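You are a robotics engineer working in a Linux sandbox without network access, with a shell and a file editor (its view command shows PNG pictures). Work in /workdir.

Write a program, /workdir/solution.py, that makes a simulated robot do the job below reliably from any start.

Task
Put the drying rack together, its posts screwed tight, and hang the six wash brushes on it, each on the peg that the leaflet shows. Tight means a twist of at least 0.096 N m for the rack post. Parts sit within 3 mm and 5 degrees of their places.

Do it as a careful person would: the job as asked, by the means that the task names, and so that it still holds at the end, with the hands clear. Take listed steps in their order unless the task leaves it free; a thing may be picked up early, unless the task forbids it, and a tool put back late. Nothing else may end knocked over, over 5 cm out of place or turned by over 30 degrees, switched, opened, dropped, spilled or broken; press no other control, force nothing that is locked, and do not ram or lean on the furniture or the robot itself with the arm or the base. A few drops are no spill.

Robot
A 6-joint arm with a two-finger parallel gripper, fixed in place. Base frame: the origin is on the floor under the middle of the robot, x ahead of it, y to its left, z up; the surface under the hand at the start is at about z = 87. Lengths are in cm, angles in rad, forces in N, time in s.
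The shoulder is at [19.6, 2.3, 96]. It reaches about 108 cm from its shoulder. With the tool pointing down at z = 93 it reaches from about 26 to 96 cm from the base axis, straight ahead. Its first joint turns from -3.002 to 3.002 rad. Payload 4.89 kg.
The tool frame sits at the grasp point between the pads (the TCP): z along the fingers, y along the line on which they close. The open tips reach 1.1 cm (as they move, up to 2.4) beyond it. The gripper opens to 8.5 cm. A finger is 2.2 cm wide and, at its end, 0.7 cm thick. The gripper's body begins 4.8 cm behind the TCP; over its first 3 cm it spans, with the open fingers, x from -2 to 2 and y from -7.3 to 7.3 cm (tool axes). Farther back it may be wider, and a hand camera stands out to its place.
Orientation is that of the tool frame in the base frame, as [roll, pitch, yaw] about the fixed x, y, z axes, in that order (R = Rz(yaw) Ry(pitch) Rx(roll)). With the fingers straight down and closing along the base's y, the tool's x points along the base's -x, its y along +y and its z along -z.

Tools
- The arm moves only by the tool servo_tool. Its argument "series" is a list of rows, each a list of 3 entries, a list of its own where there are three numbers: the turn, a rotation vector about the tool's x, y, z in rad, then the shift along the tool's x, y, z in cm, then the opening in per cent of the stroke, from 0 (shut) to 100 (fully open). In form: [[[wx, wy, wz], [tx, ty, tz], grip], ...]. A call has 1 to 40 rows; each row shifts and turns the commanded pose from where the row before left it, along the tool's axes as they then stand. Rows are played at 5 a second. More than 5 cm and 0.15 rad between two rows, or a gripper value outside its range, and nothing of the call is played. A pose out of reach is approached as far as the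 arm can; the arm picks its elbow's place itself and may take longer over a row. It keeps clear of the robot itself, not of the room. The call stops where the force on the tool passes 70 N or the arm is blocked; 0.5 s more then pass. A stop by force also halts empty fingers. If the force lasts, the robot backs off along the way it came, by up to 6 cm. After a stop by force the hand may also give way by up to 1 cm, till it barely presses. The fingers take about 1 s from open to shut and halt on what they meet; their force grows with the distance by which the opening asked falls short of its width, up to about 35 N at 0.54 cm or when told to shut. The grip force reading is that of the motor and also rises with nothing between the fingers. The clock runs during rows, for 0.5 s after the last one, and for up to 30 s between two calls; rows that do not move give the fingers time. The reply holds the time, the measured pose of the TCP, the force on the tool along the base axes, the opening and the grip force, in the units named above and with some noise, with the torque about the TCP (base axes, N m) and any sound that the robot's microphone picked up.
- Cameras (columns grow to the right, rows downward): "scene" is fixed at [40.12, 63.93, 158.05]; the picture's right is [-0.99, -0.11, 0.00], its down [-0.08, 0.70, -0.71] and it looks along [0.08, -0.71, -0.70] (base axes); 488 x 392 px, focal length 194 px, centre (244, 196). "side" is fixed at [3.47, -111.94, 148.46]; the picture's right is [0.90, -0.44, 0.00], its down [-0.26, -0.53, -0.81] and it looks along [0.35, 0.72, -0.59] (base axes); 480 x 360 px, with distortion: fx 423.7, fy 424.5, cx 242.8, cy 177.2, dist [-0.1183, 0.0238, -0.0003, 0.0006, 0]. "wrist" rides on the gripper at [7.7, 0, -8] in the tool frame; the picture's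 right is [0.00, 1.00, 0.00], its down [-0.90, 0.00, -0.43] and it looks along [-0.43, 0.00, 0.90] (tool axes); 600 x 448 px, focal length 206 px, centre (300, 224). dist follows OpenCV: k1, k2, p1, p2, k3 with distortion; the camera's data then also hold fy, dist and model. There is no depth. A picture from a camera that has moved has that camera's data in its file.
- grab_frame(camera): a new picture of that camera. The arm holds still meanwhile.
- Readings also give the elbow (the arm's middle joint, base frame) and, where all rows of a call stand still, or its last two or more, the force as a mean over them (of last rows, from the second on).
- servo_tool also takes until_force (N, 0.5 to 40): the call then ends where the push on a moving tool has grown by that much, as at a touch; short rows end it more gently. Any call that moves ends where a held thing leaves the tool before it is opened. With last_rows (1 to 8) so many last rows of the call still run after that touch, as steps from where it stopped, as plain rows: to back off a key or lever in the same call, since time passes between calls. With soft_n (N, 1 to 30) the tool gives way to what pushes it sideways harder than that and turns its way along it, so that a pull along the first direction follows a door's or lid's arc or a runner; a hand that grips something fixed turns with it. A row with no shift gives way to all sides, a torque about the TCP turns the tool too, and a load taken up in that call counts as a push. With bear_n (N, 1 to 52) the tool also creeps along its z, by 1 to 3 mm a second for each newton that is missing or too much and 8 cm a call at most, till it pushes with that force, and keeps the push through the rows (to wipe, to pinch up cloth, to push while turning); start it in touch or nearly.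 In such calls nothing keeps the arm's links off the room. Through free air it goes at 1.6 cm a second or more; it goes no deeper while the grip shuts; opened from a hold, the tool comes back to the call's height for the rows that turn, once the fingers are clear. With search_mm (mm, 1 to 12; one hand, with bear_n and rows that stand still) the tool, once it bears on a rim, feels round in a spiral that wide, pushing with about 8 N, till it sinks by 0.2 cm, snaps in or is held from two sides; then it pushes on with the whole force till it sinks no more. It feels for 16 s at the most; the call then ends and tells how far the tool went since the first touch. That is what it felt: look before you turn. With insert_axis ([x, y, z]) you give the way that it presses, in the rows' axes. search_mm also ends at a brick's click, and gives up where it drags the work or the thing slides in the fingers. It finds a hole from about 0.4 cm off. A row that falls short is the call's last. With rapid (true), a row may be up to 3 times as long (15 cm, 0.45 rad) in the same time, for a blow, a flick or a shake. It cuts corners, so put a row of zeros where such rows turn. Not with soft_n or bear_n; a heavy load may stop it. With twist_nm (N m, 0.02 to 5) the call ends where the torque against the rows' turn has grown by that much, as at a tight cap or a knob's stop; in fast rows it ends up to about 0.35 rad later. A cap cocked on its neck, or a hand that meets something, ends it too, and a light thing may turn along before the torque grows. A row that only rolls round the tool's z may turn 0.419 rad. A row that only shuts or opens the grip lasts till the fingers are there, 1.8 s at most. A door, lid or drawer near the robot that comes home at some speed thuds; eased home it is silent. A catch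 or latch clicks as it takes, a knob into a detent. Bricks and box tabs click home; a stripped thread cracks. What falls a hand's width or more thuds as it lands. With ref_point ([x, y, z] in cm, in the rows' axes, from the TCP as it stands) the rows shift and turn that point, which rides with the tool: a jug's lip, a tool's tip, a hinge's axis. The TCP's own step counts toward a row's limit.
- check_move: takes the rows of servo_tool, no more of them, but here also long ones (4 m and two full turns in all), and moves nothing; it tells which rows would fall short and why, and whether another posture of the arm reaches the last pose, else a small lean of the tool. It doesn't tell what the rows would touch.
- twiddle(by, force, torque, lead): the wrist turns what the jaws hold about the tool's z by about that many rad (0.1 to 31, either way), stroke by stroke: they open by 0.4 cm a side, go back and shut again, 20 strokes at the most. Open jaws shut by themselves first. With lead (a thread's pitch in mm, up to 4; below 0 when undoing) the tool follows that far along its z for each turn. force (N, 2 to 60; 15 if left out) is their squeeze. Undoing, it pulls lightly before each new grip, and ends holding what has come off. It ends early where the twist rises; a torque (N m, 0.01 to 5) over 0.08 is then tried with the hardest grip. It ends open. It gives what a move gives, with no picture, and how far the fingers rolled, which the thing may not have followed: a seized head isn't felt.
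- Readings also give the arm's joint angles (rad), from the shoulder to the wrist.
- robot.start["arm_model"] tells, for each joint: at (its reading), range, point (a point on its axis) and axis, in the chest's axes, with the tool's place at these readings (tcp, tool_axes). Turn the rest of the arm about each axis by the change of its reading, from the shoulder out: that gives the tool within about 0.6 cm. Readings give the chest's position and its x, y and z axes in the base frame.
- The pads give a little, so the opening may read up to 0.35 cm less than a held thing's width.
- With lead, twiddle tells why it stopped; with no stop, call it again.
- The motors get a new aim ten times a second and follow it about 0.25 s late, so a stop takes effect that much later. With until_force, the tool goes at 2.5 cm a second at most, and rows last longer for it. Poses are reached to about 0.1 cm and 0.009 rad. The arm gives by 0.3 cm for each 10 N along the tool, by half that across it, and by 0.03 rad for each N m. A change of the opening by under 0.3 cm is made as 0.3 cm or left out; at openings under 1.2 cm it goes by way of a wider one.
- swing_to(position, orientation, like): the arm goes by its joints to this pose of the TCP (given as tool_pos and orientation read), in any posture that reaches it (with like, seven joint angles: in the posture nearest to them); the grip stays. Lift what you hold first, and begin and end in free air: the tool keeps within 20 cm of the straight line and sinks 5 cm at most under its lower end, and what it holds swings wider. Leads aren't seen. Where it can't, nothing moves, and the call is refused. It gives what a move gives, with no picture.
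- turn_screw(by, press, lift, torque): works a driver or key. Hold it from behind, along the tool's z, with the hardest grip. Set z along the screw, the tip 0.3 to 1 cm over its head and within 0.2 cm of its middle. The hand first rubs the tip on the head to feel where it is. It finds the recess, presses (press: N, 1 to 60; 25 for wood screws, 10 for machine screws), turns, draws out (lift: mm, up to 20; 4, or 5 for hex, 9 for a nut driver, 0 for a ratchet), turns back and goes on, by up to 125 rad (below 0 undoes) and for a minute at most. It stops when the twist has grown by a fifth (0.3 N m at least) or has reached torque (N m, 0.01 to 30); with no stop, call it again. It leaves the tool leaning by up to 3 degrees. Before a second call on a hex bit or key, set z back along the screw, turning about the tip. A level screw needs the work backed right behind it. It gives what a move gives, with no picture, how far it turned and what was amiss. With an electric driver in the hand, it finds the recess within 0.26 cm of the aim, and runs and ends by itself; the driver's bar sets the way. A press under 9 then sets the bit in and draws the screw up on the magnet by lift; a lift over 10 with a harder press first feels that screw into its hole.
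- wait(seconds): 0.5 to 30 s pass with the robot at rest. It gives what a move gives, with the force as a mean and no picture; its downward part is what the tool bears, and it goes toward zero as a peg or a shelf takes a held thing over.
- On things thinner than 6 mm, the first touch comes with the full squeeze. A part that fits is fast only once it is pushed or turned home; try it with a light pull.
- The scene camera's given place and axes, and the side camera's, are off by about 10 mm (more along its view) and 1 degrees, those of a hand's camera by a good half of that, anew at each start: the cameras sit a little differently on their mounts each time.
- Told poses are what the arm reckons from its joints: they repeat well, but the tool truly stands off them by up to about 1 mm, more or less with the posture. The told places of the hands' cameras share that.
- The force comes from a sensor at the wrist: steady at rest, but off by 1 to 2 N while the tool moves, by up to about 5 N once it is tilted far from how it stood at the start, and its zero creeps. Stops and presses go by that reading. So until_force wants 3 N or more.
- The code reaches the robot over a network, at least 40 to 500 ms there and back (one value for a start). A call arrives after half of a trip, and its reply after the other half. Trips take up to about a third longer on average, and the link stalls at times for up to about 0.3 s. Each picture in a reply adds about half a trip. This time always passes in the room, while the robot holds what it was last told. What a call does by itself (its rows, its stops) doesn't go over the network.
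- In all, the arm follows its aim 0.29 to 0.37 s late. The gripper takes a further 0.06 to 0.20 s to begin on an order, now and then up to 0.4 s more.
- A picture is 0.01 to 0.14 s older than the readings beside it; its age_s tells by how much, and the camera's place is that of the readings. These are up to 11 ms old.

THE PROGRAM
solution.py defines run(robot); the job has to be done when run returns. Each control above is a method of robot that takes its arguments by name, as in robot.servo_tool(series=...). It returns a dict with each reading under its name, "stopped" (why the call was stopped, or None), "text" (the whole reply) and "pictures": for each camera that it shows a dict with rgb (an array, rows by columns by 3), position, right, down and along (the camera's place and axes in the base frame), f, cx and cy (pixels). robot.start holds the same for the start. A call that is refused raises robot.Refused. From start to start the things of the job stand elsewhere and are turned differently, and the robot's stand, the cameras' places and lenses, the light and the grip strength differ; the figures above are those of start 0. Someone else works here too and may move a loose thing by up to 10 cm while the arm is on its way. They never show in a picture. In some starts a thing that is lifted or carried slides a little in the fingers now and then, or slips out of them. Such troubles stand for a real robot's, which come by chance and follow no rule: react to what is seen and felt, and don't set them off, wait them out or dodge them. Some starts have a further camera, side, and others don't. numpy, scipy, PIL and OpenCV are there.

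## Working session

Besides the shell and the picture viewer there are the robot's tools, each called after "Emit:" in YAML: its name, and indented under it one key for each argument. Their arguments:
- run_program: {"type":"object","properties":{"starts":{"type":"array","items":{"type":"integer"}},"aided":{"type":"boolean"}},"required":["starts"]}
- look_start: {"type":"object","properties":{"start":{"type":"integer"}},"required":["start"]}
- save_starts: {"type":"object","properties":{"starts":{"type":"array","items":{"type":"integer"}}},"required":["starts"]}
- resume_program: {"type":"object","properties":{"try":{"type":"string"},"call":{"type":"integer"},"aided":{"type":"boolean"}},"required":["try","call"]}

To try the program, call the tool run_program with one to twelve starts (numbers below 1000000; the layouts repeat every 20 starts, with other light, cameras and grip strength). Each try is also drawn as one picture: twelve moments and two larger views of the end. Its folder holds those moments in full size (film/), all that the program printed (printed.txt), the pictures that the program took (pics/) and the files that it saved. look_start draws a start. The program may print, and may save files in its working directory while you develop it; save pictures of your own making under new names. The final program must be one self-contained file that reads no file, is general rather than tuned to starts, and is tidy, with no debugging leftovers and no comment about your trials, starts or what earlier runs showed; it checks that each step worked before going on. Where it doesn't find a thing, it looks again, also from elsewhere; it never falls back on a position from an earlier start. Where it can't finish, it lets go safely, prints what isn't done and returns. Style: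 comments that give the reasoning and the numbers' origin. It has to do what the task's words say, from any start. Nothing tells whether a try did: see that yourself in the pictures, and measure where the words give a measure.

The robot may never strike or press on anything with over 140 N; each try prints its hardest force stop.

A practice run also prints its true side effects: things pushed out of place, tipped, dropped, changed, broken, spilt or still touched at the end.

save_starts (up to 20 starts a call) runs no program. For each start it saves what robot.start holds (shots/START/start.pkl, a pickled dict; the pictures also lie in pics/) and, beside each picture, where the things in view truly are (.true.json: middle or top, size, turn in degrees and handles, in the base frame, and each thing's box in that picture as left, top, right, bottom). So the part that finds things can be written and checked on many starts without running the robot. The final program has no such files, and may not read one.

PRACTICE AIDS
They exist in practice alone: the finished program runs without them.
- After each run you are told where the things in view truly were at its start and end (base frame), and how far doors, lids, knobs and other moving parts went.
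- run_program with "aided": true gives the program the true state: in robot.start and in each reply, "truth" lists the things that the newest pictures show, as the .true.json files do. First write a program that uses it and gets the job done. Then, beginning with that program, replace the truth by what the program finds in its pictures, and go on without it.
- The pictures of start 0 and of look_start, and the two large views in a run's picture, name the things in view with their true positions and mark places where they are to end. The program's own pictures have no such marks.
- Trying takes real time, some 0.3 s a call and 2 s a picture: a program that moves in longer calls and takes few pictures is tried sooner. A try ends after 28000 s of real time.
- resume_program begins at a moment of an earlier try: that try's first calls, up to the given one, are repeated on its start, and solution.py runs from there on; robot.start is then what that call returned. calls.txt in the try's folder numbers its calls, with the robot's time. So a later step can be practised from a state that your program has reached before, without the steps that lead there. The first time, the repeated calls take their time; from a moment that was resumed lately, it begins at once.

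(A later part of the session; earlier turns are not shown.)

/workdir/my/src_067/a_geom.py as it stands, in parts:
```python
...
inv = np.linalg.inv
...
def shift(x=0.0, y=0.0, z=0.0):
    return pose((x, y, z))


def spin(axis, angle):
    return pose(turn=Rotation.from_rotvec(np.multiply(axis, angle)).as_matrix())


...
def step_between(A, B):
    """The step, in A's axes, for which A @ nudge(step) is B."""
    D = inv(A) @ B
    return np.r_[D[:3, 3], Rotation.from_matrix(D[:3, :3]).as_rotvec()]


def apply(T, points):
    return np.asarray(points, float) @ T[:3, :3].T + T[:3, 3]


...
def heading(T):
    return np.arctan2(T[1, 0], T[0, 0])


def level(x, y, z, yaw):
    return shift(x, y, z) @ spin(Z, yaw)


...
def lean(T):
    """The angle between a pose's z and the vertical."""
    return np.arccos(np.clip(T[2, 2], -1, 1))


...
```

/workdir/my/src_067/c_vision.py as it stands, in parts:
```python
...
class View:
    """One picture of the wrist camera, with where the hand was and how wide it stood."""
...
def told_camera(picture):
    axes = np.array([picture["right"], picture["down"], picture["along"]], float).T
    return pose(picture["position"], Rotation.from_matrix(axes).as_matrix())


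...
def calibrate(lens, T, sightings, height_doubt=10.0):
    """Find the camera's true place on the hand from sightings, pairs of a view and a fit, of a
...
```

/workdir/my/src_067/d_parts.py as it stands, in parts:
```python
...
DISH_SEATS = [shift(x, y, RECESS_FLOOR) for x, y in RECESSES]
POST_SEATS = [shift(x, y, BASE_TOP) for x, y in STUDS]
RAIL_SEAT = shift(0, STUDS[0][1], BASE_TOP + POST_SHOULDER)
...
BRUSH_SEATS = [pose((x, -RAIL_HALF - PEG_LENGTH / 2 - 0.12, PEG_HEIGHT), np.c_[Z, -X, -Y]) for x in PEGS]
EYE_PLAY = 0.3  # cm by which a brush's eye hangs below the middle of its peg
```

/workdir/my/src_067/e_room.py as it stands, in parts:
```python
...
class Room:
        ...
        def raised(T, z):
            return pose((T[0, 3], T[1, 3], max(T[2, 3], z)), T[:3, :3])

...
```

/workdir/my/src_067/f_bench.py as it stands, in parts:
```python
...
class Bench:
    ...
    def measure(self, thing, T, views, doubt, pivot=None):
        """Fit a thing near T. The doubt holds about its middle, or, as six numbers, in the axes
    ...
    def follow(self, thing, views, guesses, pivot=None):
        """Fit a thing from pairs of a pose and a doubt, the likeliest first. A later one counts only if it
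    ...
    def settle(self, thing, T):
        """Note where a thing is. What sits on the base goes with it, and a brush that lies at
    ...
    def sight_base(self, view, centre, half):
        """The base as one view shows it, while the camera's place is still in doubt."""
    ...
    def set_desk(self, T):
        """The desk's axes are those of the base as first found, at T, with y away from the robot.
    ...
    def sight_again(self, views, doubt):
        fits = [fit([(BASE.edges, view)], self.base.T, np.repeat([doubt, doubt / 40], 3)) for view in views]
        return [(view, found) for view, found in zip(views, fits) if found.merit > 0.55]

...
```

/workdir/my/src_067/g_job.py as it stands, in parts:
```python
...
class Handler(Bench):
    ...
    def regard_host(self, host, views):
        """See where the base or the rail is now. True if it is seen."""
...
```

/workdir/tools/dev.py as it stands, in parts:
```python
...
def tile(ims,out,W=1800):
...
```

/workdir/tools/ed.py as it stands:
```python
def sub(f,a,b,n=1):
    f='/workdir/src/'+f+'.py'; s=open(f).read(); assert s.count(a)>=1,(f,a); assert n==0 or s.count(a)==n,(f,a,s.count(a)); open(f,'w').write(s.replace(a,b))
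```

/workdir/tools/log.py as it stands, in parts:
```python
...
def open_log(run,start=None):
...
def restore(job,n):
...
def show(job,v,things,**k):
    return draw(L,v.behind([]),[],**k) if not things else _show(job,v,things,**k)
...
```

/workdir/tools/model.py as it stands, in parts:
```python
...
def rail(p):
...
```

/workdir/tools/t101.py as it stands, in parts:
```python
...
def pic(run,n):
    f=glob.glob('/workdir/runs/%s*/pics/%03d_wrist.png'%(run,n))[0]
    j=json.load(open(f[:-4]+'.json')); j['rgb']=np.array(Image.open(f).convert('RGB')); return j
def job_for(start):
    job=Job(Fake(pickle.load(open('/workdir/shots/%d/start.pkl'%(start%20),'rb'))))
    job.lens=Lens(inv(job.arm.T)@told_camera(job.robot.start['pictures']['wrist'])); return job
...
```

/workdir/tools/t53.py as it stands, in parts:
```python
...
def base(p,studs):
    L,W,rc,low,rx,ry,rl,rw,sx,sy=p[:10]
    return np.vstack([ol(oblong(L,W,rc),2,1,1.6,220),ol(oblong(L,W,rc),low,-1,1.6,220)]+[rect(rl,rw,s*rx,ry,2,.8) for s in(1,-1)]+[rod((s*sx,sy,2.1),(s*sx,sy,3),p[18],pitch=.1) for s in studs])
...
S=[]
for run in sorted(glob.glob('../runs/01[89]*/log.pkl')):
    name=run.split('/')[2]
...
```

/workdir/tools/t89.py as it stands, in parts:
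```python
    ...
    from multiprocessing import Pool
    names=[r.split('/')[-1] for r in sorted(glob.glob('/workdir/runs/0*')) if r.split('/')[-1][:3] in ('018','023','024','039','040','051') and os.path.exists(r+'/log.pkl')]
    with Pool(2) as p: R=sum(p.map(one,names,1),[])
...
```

```bash
cd /workdir/tools && sed -n 1,148p ../src/c_vision.py; cat dev.py
```

```text
# ---------------------------------------------------------------------------------------------
# Seeing: the parts' edges are fitted to pictures of the wrist camera.
# ---------------------------------------------------------------------------------------------
def tone(rgb):
    """Brightness, redness and blueness as logarithms, so that light and cast only add to them."""
    logs = np.log(np.maximum(rgb, 0) + 8.0)
    return np.stack([logs.mean(-1), logs[..., 0] - logs[..., 1], logs[..., 2] - logs[..., 1]], -1)


def sharpened(rgb):
    """The picture with the lens's blur taken out, so that its edges score alike in any camera.

    Smoothed by s pixels, an edge that is blurred by b slopes as 1 / hypot(b, s). So two
    smoothings of the strongest edges tell b, and a Wiener filter undoes it.
    """
    fine, coarse = (gaussian_gradient_magnitude(rgb.mean(2), s) for s in (0.8, 2.0))
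    ridge = (coarse == maximum_filter(coarse, (1, 5))) | (coarse == maximum_filter(coarse, (5, 1)))
    strong = ridge & (coarse >= np.percentile(coarse[ridge], 90))
    ratio = max(np.median(fine[strong] / (coarse[strong] + 1e-6)) ** 2, 1.1)
    blur_squared = np.clip((2.0 ** 2 - ratio * 0.8 ** 2) / (ratio - 1), 0, 1.2)
    waves = (2 * np.pi * np.fft.fftfreq(15)) ** 2
    passed = np.exp(-0.5 * blur_squared * (waves[:, None] + waves))
    kernel = np.fft.fftshift(np.fft.ifft2(1.015 * passed / (passed ** 2 + 0.015)).real)
    return np.clip(cv2.filter2D(rgb, -1, kernel, borderType=cv2.BORDER_REPLICATE), 0, 255)


class View:
    """One picture of the wrist camera, with where the hand was and how wide it stood."""

    def __init__(self, picture, hand, width, lens):
        rgb = np.asarray(picture["rgb"])
        self.f = float(picture["f"])
        self.centre = np.array([picture["cx"], picture["cy"]], float) - 0.5  # pixel middles
        if picture.get("dist") is not None:
            fy = picture.get("fy", self.f)
            given = np.array([[self.f, 0, self.centre[0]], [0, fy, self.centre[1]], [0, 0, 1]])
            square = np.array([[self.f, 0, self.centre[0]], [0, self.f, self.centre[1]], [0, 0, 1]])
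            rgb = cv2.undistort(rgb, given, np.asarray(picture["dist"], float), None, square)
        self.rgb = sharpened(rgb.astype(np.float32))
        self.hand, self.width = hand, width
        self.lens, self.screens, self._masks = lens, [], {}
        tones = tone(self.rgb[::4, ::4]).reshape(-1, 3)
        # Light wood is about 1.2 times as red, and 0.7 times as blue, as it is green.
        wooden = (tones[:, 0] > np.log(70)) & (np.abs(tones[:, 1:] - (0.25, -0.38)) < (0.17, 0.2)).all(1)
        self.wood = np.median(tones[wooden] if wooden.mean() > 0.02 else tones, axis=0)

    @property
    def camera(self):
        return self.hand @ self.lens.mount

    def pixels(self, points):
        q = apply(inv(self.camera), points)
        return self.f * q[..., :2] / np.maximum(q[..., 2:], 0.3) + self.centre

    def sample(self, uv, image=None):
        uv = np.clip(uv, -1e4, 1e4).astype(np.float32)
        return cv2.remap(self.rgb if image is None else image, uv[..., 0], uv[..., 1],
                         cv2.INTER_LINEAR, borderMode=cv2.BORDER_CONSTANT)

    def free(self):
        """Where the picture shows the room and not the gripper or its own border."""
        key = (self.lens.mount.tobytes(), self.lens.doubt_px)
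        if key not in self._masks:
            mask = np.zeros(self.rgb.shape[:2], np.uint8)
            for corners in gripper_blocks(self.width):
                uv = np.clip(self.pixels(apply(self.hand, corners)), -4000, 4000)
                cv2.fillConvexPoly(mask, cv2.convexHull(np.round(uv).astype(np.int32)), 1)
            grow = 2 * self.lens.doubt_px + 1
            mask = cv2.dilate(mask, np.ones((grow, grow), np.uint8))
            mask[:3] = mask[-3:] = mask[:, :3] = mask[:, -3:] = 1
            self._masks.clear()
            self._masks[key] = 1 - mask
        return self._masks[key]

    def behind(self, blocks):
        """The same view, in which these boxes hide what lies behind them."""
        view = copy.copy(self)
        view.screens = blocks
        return view

    def shows(self, points):
        shown = (apply(inv(self.camera), points)[..., 2] > 1.0) & (self.colours(points, self.free()) > 0)
        if self.screens:
            into = inv(np.array([middle for middle, _ in self.screens]))
            # A point right beside a box's outline would be drawn onto that outline.
            half = np.array([half for _, half in self.screens])[:, None] + 0.12
            eye = (into @ self.camera[:, 3])[:, None, :3]
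            ray = (points - self.camera[:3, 3]) @ into[:, :3, :3].transpose(0, 2, 1) + 1e-9
            cuts = np.array([(-half - eye) / ray, (half - eye) / ray])
            enter, leave = cuts.min(0).max(-1), cuts.max(0).min(-1)
            shown &= ~((enter < leave) & (enter < 1) & (leave > 0)).any(0)
        return shown

    def colours(self, points, image=None):
        uv = self.pixels(points)
        return self.sample(uv, image) if uv.ndim == 3 else self.sample(uv[None], image)[0]


class Lens:
    """The wrist camera's place on the hand: as told at first, then as calibrated."""

    def __init__(self, mount):
        self.told = self.mount = mount
        self.doubt_px = 22  # 1 cm at the fingers' distance, until the camera is calibrated


def told_camera(picture):
    axes = np.array([picture["right"], picture["down"], picture["along"]], float).T
    return pose(picture["position"], Rotation.from_matrix(axes).as_matrix())


def box(xs, ys, zs):
    return np.array(list(itertools.product(xs, ys, zs)), float)


def tip_reach(width):
    """How far the finger tips stand beyond the TCP: they swing on 5.7 cm links."""
    return -3.25 + np.sqrt(5.65 ** 2 - min(max(width / 2 - 0.6, -0.6), 3.7) ** 2)


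def gripper_blocks(width):
    """Convex blocks, in the tool's axes, that cover what the camera sees of the gripper."""
    half, tip = width / 2, tip_reach(width)
    blocks = [np.vstack([box((-1.9, 1.9), (-1.7, 1.7), (-5.2,)), box((-2.0, 2.6), (-3.2, 3.2), (-6.3,)),
                         box((-2.0, 3.7), (-3.7, 3.7), (-9.0,))])]
    for side in (1, -1):
        flip = np.array([1, side, 1])
        pad = box((-1.1, 1.1), (half, half + 0.75), (tip - 3.8, tip))
        back = np.vstack([box((-0.8, 0.8), (half + 0.5, half + 1.25), (tip - 0.8,)),
                          box((-1.3, 1.3), (half + 0.3, half + 2.2), (tip - 3.8,))])
        knuckle = box((-1.5, 1.5), (half + 0.1, half + 3.0), (tip - 5.2, tip - 3.7))
        links = np.vstack([box((-1.9, 1.9), (half + 0.1, half + 3.0), (tip - 4.9,)),
                           box((-1.9, 1.9), (0.6, 7.0), (-8.5,))])
        blocks += [block * flip for block in (pad, back, knuckle, links)]
    return blocks


class Edges:
    """Points along a part's edges, in its own axes.

    Each has its place, the edge's direction, and the outward normals of the two faces that meet
    there. The second normal is as long as its face is wide. A point with a radius lies on the
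    axis of a round piece and stands for that piece's outline, whichever way it is seen.
    """

    def __init__(self, *tables):
import pickle,cv2,numpy as np,sys,glob
np.set_printoptions(precision=3,suppress=True,linewidth=200)
def load(*names):
    g={}
    exec(compile(''.join(open(f'/workdir/src/{n}.py').read() for n in names),'lib','exec'),g)
    return g
def old_views(L,run,mode='mix'):
    S=[s for s in pickle.load(open(run+'/shots.pkl','rb'))]
    W=[s for s in S if s['pic']['rgb'].shape[1]==600]
    M=[np.linalg.inv(L['pose'](s['p'],s['R']))@L['told_camera'](s['pic']) for s in W]
    st=np.array([L['step_between'](M[0],m) for m in M])
    lens=L['Lens'](M[0]@L['nudge'](np.median(st,0))); lens.mount[:3,3]=[7.7,0,-8]
    V=[]
    for s in S:
        H=L['pose'](s['p'],s['R']); C=L['told_camera'](s['pic'])@np.linalg.inv(lens.mount)
        if mode=='mix': H[:3,:3]=C[:3,:3]
        if mode=='cam': H=C; H[:3,3]-=[-0.012,0.081,-0.01]
        v=L['View'](s['pic'],H,8.5 if s['gw'] is None else s['gw'],lens) if s['pic']['rgb'].shape[1]==600 else None
        if v: v.tag=s['tag']
        V.append(v)
    return V,lens,st
def draw(L,view,items,k=3,crop=True,pad=15,mask=False,label=None,gamma=1):
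    im=cv2.resize(np.clip(255*(view.rgb[:,:,::-1]/255)**gamma,0,255).astype(np.uint8),None,fx=k,fy=k,interpolation=cv2.INTER_CUBIC)
    allp=[]
    for e,T in items:
        t=L['Trace'](e,T,view,3)
        if not t.count: continue
        o,s=t.nearest(0.7); allp.append(t.uv)
        for p,oo,ss in zip(t.uv,o,s):
            good=abs(oo)<0.6 and ss>0.3
            cv2.circle(im,tuple(np.rint(((p+0.5)*k-0.5)*8).astype(int)),6,(0,255,0) if good else (255,0,255),-1,cv2.LINE_AA,3)
    if mask:
        m=cv2.resize(view.free(),None,fx=k,fy=k,interpolation=cv2.INTER_NEAREST)
        im[cv2.morphologyEx(m,cv2.MORPH_GRADIENT,np.ones((2,2),np.uint8))>0]=(255,255,0)
    if crop and allp:
        p=np.vstack(allp); a=np.maximum(p.min(0)-pad,0).astype(int)*k; b=(p.max(0)+pad).astype(int)*k
        im=im[a[1]:b[1],a[0]:b[0]].copy()
    if label: cv2.putText(im,label,(5,18),0,.55,(0,255,255),2)
    return im
def tile(ims,out,W=1800):
    rows=[[]];w=0
    for i in ims:
        if w+i.shape[1]>W and rows[-1]: rows.append([]);w=0
        rows[-1].append(i[:,:W]);w+=i.shape[1]
    R=[]
    for r in rows:
        H=max(i.shape[0] for i in r); r=np.hstack([cv2.copyMakeBorder(i,0,H-i.shape[0],0,0,0) for i in r]); R.append(r)
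    W=max(r.shape[1] for r in R)
    cv2.imwrite(out,np.vstack([cv2.copyMakeBorder(r,0,2,0,W-r.shape[1],0) for r in R]))
```

```bash
cd /workdir && sed -n 1,56p runs/068_start441/printed.txt | cut -c1-200; cat runs/067_start441/pics/258_wrist.json; sed -n 1,40p runs/067_start441/calls.txt | cut -c1-150
```

```text
== find the desk #0 cpu 1
    #1 servo t2 5  [54.41, -12.52, 118.02] F [0.8, 0.8, -0.1] w 8.53  
    #2 view 0
      sight_base  cpu 1.2 [[ 42.9 -53.1  86.5] s0.56 l0.72 n280]
    #3 servo t7 13  [34.55, -41.08, 118.06] F [0.0, 2.1, -0.3] w 8.53  
    #4 view 1
      sight_base  cpu 0.7 [[ 43.5 -54.8  86.4] s0.84 l0.96 n369]
    #5 servo t10 7  [41.55, -56.36, 111.97] F [0.0, -0.6, 0.2] w 8.53  
    #6 view 2
    #7 servo t14 15  [42.07, -53.78, 112.03] F [-0.3, -0.7, -0.4] w 8.53  
    #8 view 3
    #9 servo t21 28  [38.9, -55.75, 112.05] F [0.1, 0.0, 0.1] w 8.53  
    #10 view 4
      sight_base  cpu 0.7 [[ 43.5 -54.7  86.6] s0.91 l0.96 n289]
      sight_base  cpu 0.6 [[ 43.4 -54.8  86.6] s0.92 l0.97 n275]
      sight_base  cpu 0.7 [[ 43.7 -54.8  86.6] s0.87 l0.96 n330]
    #11 servo t28 17  [46.81, -58.71, 106.4] F [-0.7, -1.3, 0.5] w 8.53  
    #12 view 5
      sight_base  cpu 0.7 [[ 43.5 -54.8  86.6] s0.85 l0.96 n389]
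    #13 servo t33 14  [37.99, -58.44, 97.9] F [0.4, 0.0, 0.0] w 8.53  
    #14 view 6
    #15 servo t38 22  [44.88, -53.89, 97.91] F [0.0, -0.4, -0.1] w 8.53  
    #16 view 7
      sight_base  cpu 0.7 [[ 43.5 -54.9  86.8] s0.87 l0.88 n217]
      sight_base  cpu 0.7 [[ 43.5 -54.8  86.9] s0.88 l0.95 n336]
    #17 servo t43 7  [48.55, -56.34, 95.08] F [-1.7, -2.2, 0.0] w 8.53  
    #18 view 8
      sight_base  cpu 0.8 [[ 43.5 -54.8  86.8] s0.87 l0.91 n382]
    #19 servo t47 11  [41.24, -55.67, 100.58] F [0.3, 1.2, 0.2] w 8.53  
    #20 view 9
      sight_base  cpu 0.8 [[ 43.5 -54.8  86.9] s0.81 l0.91 n429]
    #21 servo t51 2  [41.25, -55.66, 100.57] F [0.3, 1.1, 0.2] w 1.35  
    #22 servo t53 5  [45.93, -54.69, 92.76] F [0.2, -0.1, 0.1] w 1.35  
    #23 servo t56 17 {'until_force': 4.0} [45.89, -54.77, 91.36] F [-0.4, -0.3, 0.8] w 1.35 stopped in row 13: the force on the tool changed by as much as was ask 
    #24 servo t58 3  [45.91, -54.73, 95.23] F [-0.1, 0.4, 0.0] w 1.35  
   mount [-0.133 -0.008 -0.315 -0.008  0.005 -0.012] desk [ 43.501 -54.755  86.959] -89.20460756573249
== survey #24 cpu 11
    #25 servo t61 10  [33.74, -52.84, 117.91] F [0.3, 0.0, -0.4] w 1.35  
    #26 view 10
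    #27 servo t64 10  [35.37, -28.83, 117.98] F [-0.1, -0.3, 0.0] w 1.35  
    #28 view 11
    #29 servo t67 10  [37.41, -36.99, 117.94] F [-0.2, 0.7, 0.0] w 1.35  
    #30 view 12
      spot post cpu 0.9 [[ 40.8 -25.4  88.2] s0.58 l0.83 n812] [[ 42.7 -31.5  88.2] s0.57 l0.89 n761] [[ 55.6 -30.1  88.2] s0.35 l0.87 n579]
      spot post cpu 0.9 [[ 42.7 -31.5  88.2] s0.57 l0.89 n761] [[ 55.6 -30.1  88.2] s0.35 l0.87 n579] [[ 58.  -30.   88.2] s0.25 l0.79 n555]
      spot holder cpu 0.9 [[ 41.8 -28.4  87. ] s0.80 l0.86 n312] [[ 27.8 -31.1  87. ] s0.50 l0.75 n588] [[ 25.2 -35.5  87. ] s0.38 l0.73 n469]
      spot dish cpu 1.7 [[ 30.1 -66.1  87. ] s0.66 l0.94 n631] [[ 32.8 -51.1  87. ] s0.61 l0.93 n652] [[ 25.7 -36.8  87. ] s0.43 l0.36 n627]
      spot dish cpu 1.6 [[ 32.8 -51.1  87. ] s0.61 l0.93 n652] [[ 25.7 -36.8  87. ] s0.43 l0.36 n627] [[ 28.5 -37.2  87. ] s0.39 l0.39 n611]
      spot rail cpu 2.9 [[ 22.3 -55.8  87. ] s0.62 l0.91 n1270] [[ 22.1 -59.4  87. ] s0.45 l0.90 n1273] [[ 22.6 -51.9  87. ] s0.45 l0.88 n1256]
      spot red brush cpu 1.6 [[ 33.2 -32.3  88.5] s0.75 l0.87 n707] [[ 24.5 -31.5  88.5] s0.33 l0.86 n699] [[13.3 -8.3 88.5] s0.59 l0.02 n39]
      spot yellow brush cpu 1.5 [[ 34.1 -20.   88.5] s0.77 l0.96 n512] [[ 25.9 -19.2  88.5] s0.31 l0.91 n562] [[ 33.  -40.5  88.5] s0.53 l0.05 n563]
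      spot green brush cpu 1.5 [[ 32.6 -40.4  88.5] s0.73 l0.90 n536] [[ 24.7 -39.9  88.5] s0.32 l0.84 n538] [[13.3 -8.3 88.5] s0.57 l0.02 n39]
      spot blue brush cpu 2.3 [[ 33.8 -24.   88.5] s0.74 l0.96 n517] [[ 26.3 -23.4  88.5] s0.41 l0.90 n516] [[ 33.3 -36.6  88.5] s0.49 l0.08 n520]
      spot white brush cpu 2.5 [[ 32.9 -36.5  88.5] s0.54 l0.96 n491] [[ 25.4 -36.   88.5] s0.31 l0.92 n486] [[ 30.5 -46.8  88.5] s0.39 l0.00 n481]
      spot black brush cpu 2.3 [[ 33.5 -28.2  88.5] s0.79 l0.90 n553] [[ 26.2 -27.7  88.5] s0.38 l0.87 n548] [[ 39.  -43.8  88.5] s0.60 l0.00 n55]
== turn the base #30 cpu 32
{"position": [32.64, -56.86, 112.87], "right": [0.0086, -0.9999, 0.0083], "down": [-0.7046, -0.0119, -0.7095], "along": [0.7095, 0.0002, -0.7047], "f": 206.4, "cx": 300.0, "cy": 224.0, "age_s": 0.031}1 1.8 s servo_tool
2 2.0 s grab_frame
3 6.4 s servo_tool
4 6.6 s grab_frame
5 12.3 s servo_tool
6 12.5 s grab_frame
7 15.9 s servo_tool
8 16.1 s grab_frame
9 19.5 s servo_tool
10 19.7 s grab_frame
11 23.7 s servo_tool
12 23.9 s grab_frame
13 30.6 s servo_tool
14 30.8 s grab_frame
15 38.0 s servo_tool
16 38.2 s grab_frame
17 43.2 s servo_tool
18 43.4 s grab_frame
19 48.8 s servo_tool
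20 49.0 s grab_frame
21 53.7 s servo_tool
22 53.9 s grab_frame
23 58.5 s servo_tool
24 58.7 s grab_frame
25 63.3 s servo_tool
26 65.2 s servo_tool
27 68.5 s servo_tool
28 70.0 s servo_tool
29 73.0 s servo_tool
30 73.2 s grab_frame
31 76.2 s servo_tool
32 76.4 s grab_frame
33 79.4 s servo_tool
34 79.6 s grab_frame
35 109.5 s servo_tool
36 112.6 s servo_tool
37 112.8 s grab_frame
38 114.4 s servo_tool
39 117.3 s servo_tool
40 119.1 s servo_tool
```

```bash
cd /workdir/tools && cat > t102.py <<'E'
from t101 import *
run='067_start441'
job=job_for(441)
def V(n,w=8.5):
    p=pic(run,n); v=View(p,told_camera(p)@inv(job.lens.told),w,job.lens); v.n=n; return v
def calibrated():
    T0=level(43.5,-54.75,86.97,np.radians(-89.2)); job.set_desk(T0)
    views=[V(n) for n in (8,10,13,15,18,21,24,27,29) ]
    s=[(v,job.sight_base(v,job.base.middle,16)) for v in views]
    s=[p for p in s if p[1].merit>.55]
    T,k=calibrate(job.lens,T0,s); job.settle(job.base,T); job.lens.doubt_px=4
    s=job.sight_again(views,.2); T,k=calibrate(job.lens,raised(T,86.97-T[2,3]),s,.01); job.set_desk(T)
    print('agree',k,len(s),'mount',step_between(job.lens.told,job.lens.mount),T[:3,3],np.degrees(heading(T)))
    return T
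T=calibrated()
for th,seat in zip((*job.dishes,*job.posts,job.rail),(*DISH_SEATS,*POST_SEATS,RAIL_SEAT)): th.seat=seat; th.lost=False
for k in range(3): job.brushes[k].seat=RAIL_SEAT@raised(BRUSH_SEATS[k],-EYE_PLAY); job.brushes[k].lost=False
job.settle(job.base,T)
if __name__=='__main__':
  for n,w in ((224,2.7),(240,1.3),(242,1.3),(248,2.7),(258,1.3),(264,1.3),(271,1.3)):
    v=V(n,w)
    for far in (.2,.5,1.0):
        f=job.measure(job.base,T,[v],(far,far,far/2,.004,.004,.01),RAIL_SEAT)
        print(n,far,'s%.2f n%d'%(f.support,f.count),step_between(T,f.T))
E
python3 t102.py
```

```text
agree 9 9 mount [-0.197 -0.104 -0.443 -0.01   0.007 -0.013] [ 43.435 -54.782  86.969] -89.13068300800546
224 0.2 s0.72 n849 [ 0.073 -0.162  0.119 -0.001  0.002  0.004]
224 0.5 s0.72 n850 [ 0.073 -0.163  0.123 -0.001  0.002  0.004]
224 1.0 s0.72 n849 [ 0.072 -0.163  0.124 -0.001  0.002  0.004]
240 0.2 s0.69 n813 [ 0.07  -0.154  0.124 -0.001  0.001  0.003]
240 0.5 s0.68 n811 [ 0.072 -0.145  0.126 -0.001  0.001  0.003]
240 1.0 s0.66 n812 [ 0.077 -0.113  0.127  0.001  0.001  0.002]
242 0.2 s0.69 n793 [ 0.094 -0.12   0.129  0.     0.001  0.003]
242 0.5 s0.69 n793 [ 0.093 -0.127  0.13   0.     0.001  0.003]
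242 1.0 s0.68 n795 [ 0.097 -0.107  0.132  0.001  0.001  0.003]
248 0.2 s0.48 n799 [ 0.081 -0.143  0.002 -0.006  0.    -0.   ]
248 0.5 s0.48 n799 [ 0.079 -0.144  0.005 -0.005 -0.    -0.001]
248 1.0 s0.48 n799 [ 0.078 -0.144  0.007 -0.005 -0.    -0.001]
258 0.2 s0.45 n727 [ 0.056 -0.199  0.033 -0.004  0.001  0.001]
258 0.5 s0.46 n732 [ 0.028 -0.204  0.075  0.001  0.001  0.001]
258 1.0 s0.46 n727 [ 0.054 -0.198  0.037 -0.004  0.001  0.001]
264 0.2 s0.46 n723 [ 0.047 -0.186  0.023 -0.005  0.001  0.001]
264 0.5 s0.45 n734 [ 0.022 -0.195  0.065 -0.001  0.002  0.002]
264 1.0 s0.45 n734 [ 0.011 -0.193  0.081  0.001  0.001  0.   ]
271 0.2 s0.48 n714 [ 0.061 -0.174 -0.029 -0.008 -0.    -0.001]
271 0.5 s0.48 n714 [ 0.057 -0.176 -0.024 -0.007  0.    -0.001]
271 1.0 s0.44 n732 [ 0.027 -0.191  0.039 -0.001  0.001  0.001]
```

```bash
cd /workdir/tools && cat > t103.py <<'E'
from t102 import *
ims=[]
for n,w in ((242,1.3),(248,2.7),(258,1.3),(264,1.3)):
    v=V(n,w)
    rack=job.measure(job.base,T,[v],(.2,.2,.1,.004,.004,.01),RAIL_SEAT)
    job.rail.seat=None
    rk=job.measure(job.base,T,[v],(.2,.2,.1,.004,.004,.01),RAIL_SEAT)
    job.rail.seat=RAIL_SEAT
    print(n,'rack s%.2f'%rack.support,step_between(T,rack.T),'without rail s%.2f'%rk.support,step_between(T,rk.T))
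    for d in ((0.03, 0.03, 0.02, 0.02, 0.001, 0.002),(0.03, 0.1, 0.05, 0.06, 0.001, 0.002),(.2,.2,.2,.1,.02,.02),(.5,.5,.5,.2,.04,.04)):
        f=job.measure(job.rail,rack.T@RAIL_SEAT,[v],d,shift(y=-.9))
        print('    rail s%.2f n%d'%(f.support,f.count),step_between(rk.T@RAIL_SEAT,f.T))
    ims.append(show(job,v,[(job.rail,rack.T@RAIL_SEAT)],k=3,pad=25))
tile(ims,'/workdir/my/r441.png',W=1300)
E
python3 t103.py
```

```text
agree 9 9 mount [-0.197 -0.104 -0.443 -0.01   0.007 -0.013] [ 43.435 -54.782  86.969] -89.13068300800546
242 rack s0.69 [ 0.094 -0.12   0.129  0.     0.001  0.003] without rail s0.70 [ 0.1   -0.124 -0.094 -0.001 -0.     0.002]
    rail s0.69 n546 [ 0.024 -0.014  0.231  0.005  0.001  0.001]
    rail s0.69 n546 [ 0.024 -0.015  0.231  0.005  0.001  0.001]
    rail s0.69 n546 [ 0.024 -0.013  0.231  0.005  0.001  0.   ]
    rail s0.69 n545 [ 0.022 -0.013  0.232  0.005  0.    -0.001]
248 rack s0.48 [ 0.081 -0.143  0.002 -0.006  0.    -0.   ] without rail s0.74 [ 0.111 -0.102 -0.097 -0.001 -0.001  0.002]
    rail s0.40 n525 [-0.007  0.054  0.097  0.001  0.001 -0.002]
    rail s0.69 n555 [ 0.003  0.04   0.296  0.089  0.001 -0.001]
    rail s0.69 n558 [ 0.002  0.033  0.301  0.089  0.001 -0.   ]
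    rail s0.69 n556 [-0.008  0.045  0.299  0.088  0.     0.001]
258 rack s0.45 [ 0.056 -0.199  0.033 -0.004  0.001  0.001] without rail s0.65 [ 0.097 -0.17  -0.068 -0.003 -0.001  0.002]
    rail s0.39 n539 [ 0.008 -0.015  0.112  0.006  0.002 -0.002]
    rail s0.69 n551 [ 0.016  0.009  0.281  0.093  0.002 -0.002]
    rail s0.71 n550 [ 0.019 -0.009  0.289  0.093  0.001 -0.003]
    rail s0.71 n551 [ 0.021 -0.012  0.291  0.093  0.001 -0.003]
264 rack s0.46 [ 0.047 -0.186  0.023 -0.005  0.001  0.001] without rail s0.67 [ 0.084 -0.165 -0.076 -0.004 -0.     0.003]
    rail s0.38 n531 [-0.005  0.003  0.113  0.006  0.001 -0.003]
    rail s0.36 n531 [-0.006 -0.007  0.114  0.004  0.001 -0.003]
    rail s0.70 n552 [ 0.015 -0.018  0.303  0.093 -0.    -0.006]
    rail s0.52 n515 [-0.042  0.354  0.163  0.114  0.01   0.014]
```

```bash
cd /workdir/tools && cat > e1.py <<'E'
from ed import sub
sub('g_job','''        # The whole rack tells where its rail is, even if the fingers hide that. The rail itself
        # tells how far the brushes have tipped it over the front of the posts' shoulders.
        rack, edge = self.measure(base, base.T, views, (0.2, 0.2, 0.1, 0.004, 0.004, 0.01), RAIL_SEAT), shift(y=-0.9)
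        found = self.measure(rail, rack.T @ rail.seat, views, (0.03, 0.03, 0.02, 0.02, 0.001, 0.002), edge)
        if rack.good or found.good:
            tipped = np.clip(step_between(rack.T @ RAIL_SEAT, found.T)[3], 0, 0.08)
            rail.T, rail.seat = found.T, RAIL_SEAT @ edge @ spin(X, tipped) @ inv(edge)
        return rack.good or found.good
''','''        # The whole rack tells where its rail is, even if the fingers hide that. The rail itself
        # tells how far the brushes have tipped it: it can go the whole way at one touch.
        rack = self.measure(base, base.T, views, (0.2, 0.2, 0.1, 0.004, 0.004, 0.01), RAIL_SEAT)
        guesses = [(rack.T @ rail.seat, (0.03, 0.03, 0.02, 0.02, 0.001, 0.002))]
        guesses += [(rack.T @ tipped_seat(tip), (0.03, 0.06, 0.12, 0.02, 0.001, 0.002))
                    for tip in np.linspace(0, RAIL_PLAY, 3)]
        found = self.follow(rail, views, guesses, SHOULDER_FRONT)
        if rack.good or found.good:
            rail.T = found.T
            rail.seat = tipped_seat(np.clip(step_between(rack.T @ RAIL_SEAT, found.T)[3], 0, RAIL_PLAY))
        return rack.good or found.good
''')
sub('d_parts','''EYE_PLAY = 0.3  # cm by which a brush's eye hangs below the middle of its peg
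''','''EYE_PLAY = 0.3  # cm by which a brush's eye hangs below the middle of its peg
RAIL_PLAY = 0.09  # rad by which its holes let the rail tip over the front of the posts' shoulders
SHOULDER_FRONT = shift(y=-0.9)  # in the rail's axes


def tipped_seat(angle):
    return RAIL_SEAT @ SHOULDER_FRONT @ spin(X, angle) @ inv(SHOULDER_FRONT)
''')
E
python3 e1.py; cat > t104.py <<'E'
from t102 import *
for n,w in ((224,2.7),(240,1.3),(242,1.3),(248,2.7),(258,1.3),(264,1.3),(271,1.3)):
    v=V(n,w); job.rail.seat=RAIL_SEAT; job.settle(job.base,T)
    ok=job.regard_host(job.rail,[v]); a=(ok,round(lean(job.rail.T),3),step_between(RAIL_SEAT,job.rail.seat)[3].round(3),step_between(T@RAIL_SEAT,job.rail.T))
    ok=job.regard_host(job.rail,[v]); print(n,*a,'again',ok,round(lean(job.rail.T),3),step_between(T@RAIL_SEAT,job.rail.T))
E
python3 t104.py; ls -d ../runs/*/log.pkl | sed 's/..\/runs\///;s/\/log.pkl//' | tail -60 | tr '\n' ' '
```

```text
agree 9 9 mount [-0.197 -0.104 -0.443 -0.01   0.007 -0.013] [ 43.435 -54.782  86.969] -89.13068300800546
224 True 0.003 0.004 [ 0.097 -0.13   0.12   0.002  0.001  0.003] again True 0.004 [ 0.105 -0.131  0.12   0.004  0.001  0.003]
240 True 0.003 0.005 [ 0.09  -0.116  0.127  0.003  0.001  0.002] again True 0.005 [ 0.093 -0.117  0.127  0.004  0.001  0.004]
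242 True 0.004 0.004 [ 0.115 -0.125  0.135  0.004  0.001  0.002] again True 0.004 [ 0.114 -0.126  0.135  0.004  0.001  0.003]
248 True 0.085 0.09 [ 0.093 -0.068  0.208  0.085 -0.     0.   ] again True 0.087 [ 0.096 -0.084  0.216  0.087  0.     0.001]
258 True 0.087 0.09 [ 0.084 -0.104  0.207  0.087  0.001  0.001] again True 0.089 [ 0.09  -0.119  0.215  0.089  0.001 -0.   ]
264 True 0.084 0.089 [ 0.071 -0.081  0.206  0.084  0.001  0.002] again True 0.09 [ 0.081 -0.093  0.21   0.09   0.    -0.   ]
271 True 0.086 0.09 [ 0.063 -0.088  0.189  0.086  0.     0.001] again True 0.088 [ 0.066 -0.106  0.197  0.088  0.     0.001]
018_start7 019_start0 019_start20 019_start24 019_start25 019_start4 019_start5 023_start16 023_start24 023_start25 023_start5 024_start300 024_start301 024_start302 024_start303 024_start304 024_start305 024_start306 024_start307 025_start301 026_start300 027_start300 028_start300 029_start300 030_start302 031_start302 032_start304 033_start304 034_start304 035_start304 036_start304 037_start304 038_start306 039_start308 039_start309 039_start310 039_start311 039_start312 039_start313 040_start314 040_start315 040_start316 040_start317 040_start318 040_start319 045_start314 046_start314 047_start314 048_start318 051_start330 051_start331 051_start334 052_start330 058_start359 058_start363 062_start372 064_start399 066_start387 066_start411 068_start441 
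```

```bash
cd /workdir && sed -n 638,700p runs/068_start441/printed.txt | cut -c1-170; ls runs/067_start443/pics/*_wrist.png | sed 's/.*\///;s/_.*//' | tail -32 | tr '\n' ' '
```

```text
== blue brush #202 cpu 67
    #203 servo t634 18  [31.8, -23.88, 94.96] F [-0.5, -1.0, 0.5] w 2.75  
    #204 view 60
      fit blue brush v[60] s0.67 l0.63 n235 step [-0.164 -0.153 -0.     0.     0.    -0.004] mid [ 27.611 -23.714  88.509]
    #205 servo t635 3  [31.31, -23.97, 93.99] F [-0.3, -0.4, 0.7] w 2.75  
    #206 servo t638 9 {'until_force': 6.0} [29.95, -23.86, 90.21] F [-0.8, -0.7, 0.8] w 2.75  
    #207 servo t640 2  [29.95, -23.86, 90.22] F [-0.7, -0.4, 0.8] w 1.35  
    #208 servo t641 4  [29.95, -23.84, 92.26] F [-0.8, -0.5, -0.5] w 1.35  
    #209 view 61
      fit blue brush v[61] s0.72 l0.51 n127 step [-0.06  -0.003  0.033  0.     0.004 -0.004] mid [ 27.56  -23.659  90.596]
      fit blue brush v[61] s0.74 l0.51 n128 step [-0.038 -0.003  0.254  0.001  0.002 -0.01 ] mid [ 27.583 -23.628  90.61 ]
      fit blue brush v[61] s0.41 l0.40 n136 step [ 0.124  0.03   0.262  0.002 -0.022  0.007] mid [ 27.741 -23.71   89.971]
      fit blue brush v[61] s0.33 l0.33 n146 step [ 0.059  0.054 -0.176  0.    -0.007  0.006] mid [ 27.679 -23.673  89.123]
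      fit blue brush v[61] s0.37 l0.33 n150 step [-0.274 -0.026 -0.103  0.002 -0.001 -0.001] mid [ 27.342 -23.686  88.733]
      fit blue brush v[61] s0.30 l0.35 n157 step [-0.003 -0.041  0.025 -0.001 -0.007 -0.004] mid [ 27.614 -23.704  88.324]
      fit blue brush v[61] s0.28 l0.33 n165 step [ 0.07  -0.057 -0.038 -0.003  0.009 -0.007] mid [ 27.686 -23.708  87.859]
      fit blue brush v[61] s0.74 l0.51 n128 step [-0.017 -0.004  0.075  0.006  0.001 -0.011] mid [ 27.605 -23.625  90.625]
      fit blue brush v[61] s0.74 l0.51 n127 step [-0.034 -0.005  0.059  0.006  0.002 -0.013] mid [ 27.59  -23.613  90.613]
      fit blue brush v[61] s0.74 l0.51 n127 step [-0.045 -0.003  0.048  0.005  0.003 -0.013] mid [ 27.578 -23.611  90.606]
    #210 servo t647 19  [37.69, -56.81, 102.69] F [1.8, 3.1, -3.3] w 1.35  
    #211 view 62
      fit blue brush v[62] s0.23 l0.34 n125 step [-0.062 -0.006  0.035  0.001 -0.005 -0.   ] mid [ 39.447 -56.787 100.298]
      fit blue brush v[62] s0.29 l0.30 n122 step [ 0.086  0.039  0.226 -0.001 -0.011  0.004] mid [ 39.284 -56.774 100.24 ]
      fit blue brush v[62] s0.26 l0.30 n124 step [ 0.207  0.03  -0.148  0.001  0.013  0.003] mid [ 39.509 -56.772  99.87 ]
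      fit blue brush v[62] s0.29 l0.26 n95 step [ 0.045  0.083  0.245  0.003 -0.01   0.01 ] mid [ 39.259 -56.767  99.199]
      fit blue brush v[62] s0.28 l0.26 n91 step [ 0.089  0.001 -0.012 -0.    -0.006  0.   ] mid [ 39.491 -56.781  98.751]
      fit blue brush v[62] s0.41 l0.23 n72 step [ 0.05  -0.052  0.178 -0.003 -0.001 -0.007] mid [ 39.273 -56.796  98.203]
      fit blue brush v[62] s0.31 l0.23 n68 step [ 0.021 -0.016  0.04  -0.002 -0.004 -0.002] mid [ 39.429 -56.788  97.681]
      fit blue brush v[62] s0.33 l0.41 n141 step [ 0.413 -0.021 -0.7   -0.001  0.047 -0.006] mid [ 39.847 -56.759 100.795]
      fit blue brush v[62] s0.42 l0.38 n146 step [ 0.155 -0.001 -0.769 -0.    -0.102  0.006] mid [ 40.825 -56.791 100.601]
      fit blue brush v[62] s0.41 l0.38 n146 step [ 0.316 -0.021 -0.616  0.004 -0.108  0.   ] mid [ 40.701 -56.778 100.76 ]
      fit base v[62] s0.70 l0.93 n717 step [ 0.059 -0.282  0.092 -0.001  0.002  0.003] mid [ 43.324 -54.805  88.65 ]
      fit rail v[62] s0.66 l0.77 n526 step [ 0.003 -0.026  0.006  0.002  0.    -0.002] mid [ 44.141 -54.832 106.627]
    #212 servo t649 2  [37.63, -56.69, 102.78] F [1.9, 2.7, -2.9] w 1.35  
    #213 view 63
      fit blue brush v[63] s0.35 l0.40 n146 step [-0.016 -0.047 -0.01  -0.001  0.001 -0.004] mid [ 40.539 -56.705 100.367]
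      fit blue brush v[63] s0.36 l0.40 n147 step [-0.02  -0.04  -0.203 -0.003  0.01  -0.004] mid [ 40.678 -56.695 100.169]
      fit blue brush v[63] s0.30 l0.41 n138 step [ 0.304  0.029 -0.03   0.002 -0.009  0.008] mid [ 40.609 -56.696  99.99 ]
      fit blue brush v[63] s0.28 l0.31 n127 step [ 0.023 -0.077  0.114 -0.002  0.002 -0.008] mid [ 40.407 -56.71   99.2  ]
      fit blue brush v[63] s0.33 l0.34 n128 step [ 0.098  0.001 -0.372  0.001  0.001  0.004] mid [ 40.899 -56.698  98.795]
      fit blue brush v[63] s0.38 l0.29 n107 step [-0.084 -0.053  0.115 -0.003 -0.022 -0.006] mid [ 40.56  -56.694  98.101]
      fit blue brush v[63] s0.38 l0.29 n107 step [ 0.124  0.07  -0.098  0.002 -0.013  0.007] mid [ 40.708 -56.651  97.815]
      fit blue brush v[63] s0.37 l0.39 n149 step [ 0.056 -0.016 -0.353 -0.     0.031 -0.003] mid [ 40.701 -56.676 100.448]
      fit blue brush v[63] s0.52 l0.24 n86 step [-0.2   -0.005  1.845  0.002 -0.144 -0.001] mid [ 39.561 -56.695 100.206]
      fit blue brush v[63] s0.58 l0.28 n88 step [-0.331  0.013  1.76  -0.001 -0.11   0.001] mid [ 39.452 -56.69  100.045]
    #214 servo t657 27  [30.41, -52.4, 93.19] F [-0.1, 1.8, 1.1] w 1.35  
    #215 servo t660 16 {'until_force': 4.0} [30.43, -52.36, 89.89] F [-0.1, 1.3, 0.7] w 1.35 stopped in row 14: the force on the tool changed by as much as was ask 
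    #216 servo t662 2  [30.43, -52.37, 89.91] F [-0.2, 1.7, 0.6] w 2.75  
    #217 servo t664 7  [30.39, -50.21, 94.39] F [-0.5, 1.4, -0.3] w 2.75  
blue brush: the blue brush can't be made out in the fingers
    #218 servo t668 12  [29.52, -54.5, 112.02] F [0.6, 1.2, -0.4] w 2.75  
    #219 view 64
    #220 servo t672 15  [31.02, -53.88, 111.99] F [-0.6, 0.6, 0.3] w 2.75  
    #221 view 65
      fit blue brush v[64, 65] s0.75 l0.79 n379 step [-0.137 -0.083  0.225  0.05   0.006 -0.005] mid [ 30.568 -55.021  87.361]
      fit blue brush v[64, 65] s0.75 l0.79 n391 step [-0.129 -0.07   0.26   0.106  0.003 -0.005] mid [ 30.559 -55.013  87.379]
    #222 servo t676 15  [30.82, -55.05, 101.08] F [0.7, 1.3, 0.1] w 2.75  
    #223 view 66
    #224 servo t680 15  [30.57, -55.38, 101.11] F [-0.4, 1.1, 0.3] w 2.75  
    #225 view 67
      fit blue brush v[64, 65, 66, 67] s0.69 l0.74 n713 step [-0.032  0.044 -0.017 -0.132 -0.002  0.001] mid [ 30.532 -55.054  87.335]
      fit blue brush v[66, 67] s0.69 l0.68 n365 step [-0.008 -0.    -0.004 -0.015  0.006 -0.006] mid [ 30.495 -55.061  87.362]
      fit blue brush v[66, 67] s0.67 l0.68 n463 step [-0.011  0.022 -0.027 -0.     0.     0.001] mid [ 30.479 -55.072  87.335]
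236 242 244 249 251 254 260 262 267 272 275 277 279 281 286 293 295 297 299 301 306 308 310 318 320 322 324 326 328 330 332 334 
```

```bash
cd /workdir/tools && cat > t105.py <<'E'
from log import *
job=open_log('068_start441')
ims=[]
for n in (61,62,63):
    v=restore(job,n); b=job.held
    im=cv2.resize(v.rgb[130:380,200:400,::-1].astype(np.uint8),None,fx=3,fy=3,interpolation=cv2.INTER_CUBIC); ims.append(im)
    t=[t for t in v.truth if 'blue' in t['name']] if v.truth else None
    print(n,t, apply(v.hand@inv(job.hold),b.part.middle))
tile(ims,'/workdir/my/b441.png',W=1800)
from t101 import pic
ims=[cv2.resize(pic('067_start443',n)['rgb'][100:330,200:400,::-1],None,fx=3,fy=3,interpolation=cv2.INTER_CUBIC) for n in (251,260,308)]
tile(ims,'/workdir/my/b443.png',W=1800)
E
python3 t105.py
```

```text
61 [{'name': 'blue wash brush', 'centre': [27.6, -23.7, 90.6], 'size': [2.2, 0.7, 13.9], 'yaw': -94.0, 'tilt': 90, 'foot_top_z': [90.2, 90.9]}] [ 27.617 -23.686  90.541]
62 [{'name': 'blue wash brush', 'centre': [40.1, -56.7, 100.2], 'size': [2.2, 0.7, 13.9], 'yaw': -89.0, 'tilt': 16, 'foot_top_z': [93.4, 107.0]}] [ 39.447 -56.783 100.36 ]
63 [{'name': 'blue wash brush', 'centre': [39.8, -56.6, 100.0], 'size': [2.2, 0.7, 13.9], 'yaw': -90.0, 'tilt': 10, 'foot_top_z': [93.1, 106.9]}] [ 40.536 -56.679 100.383]
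```

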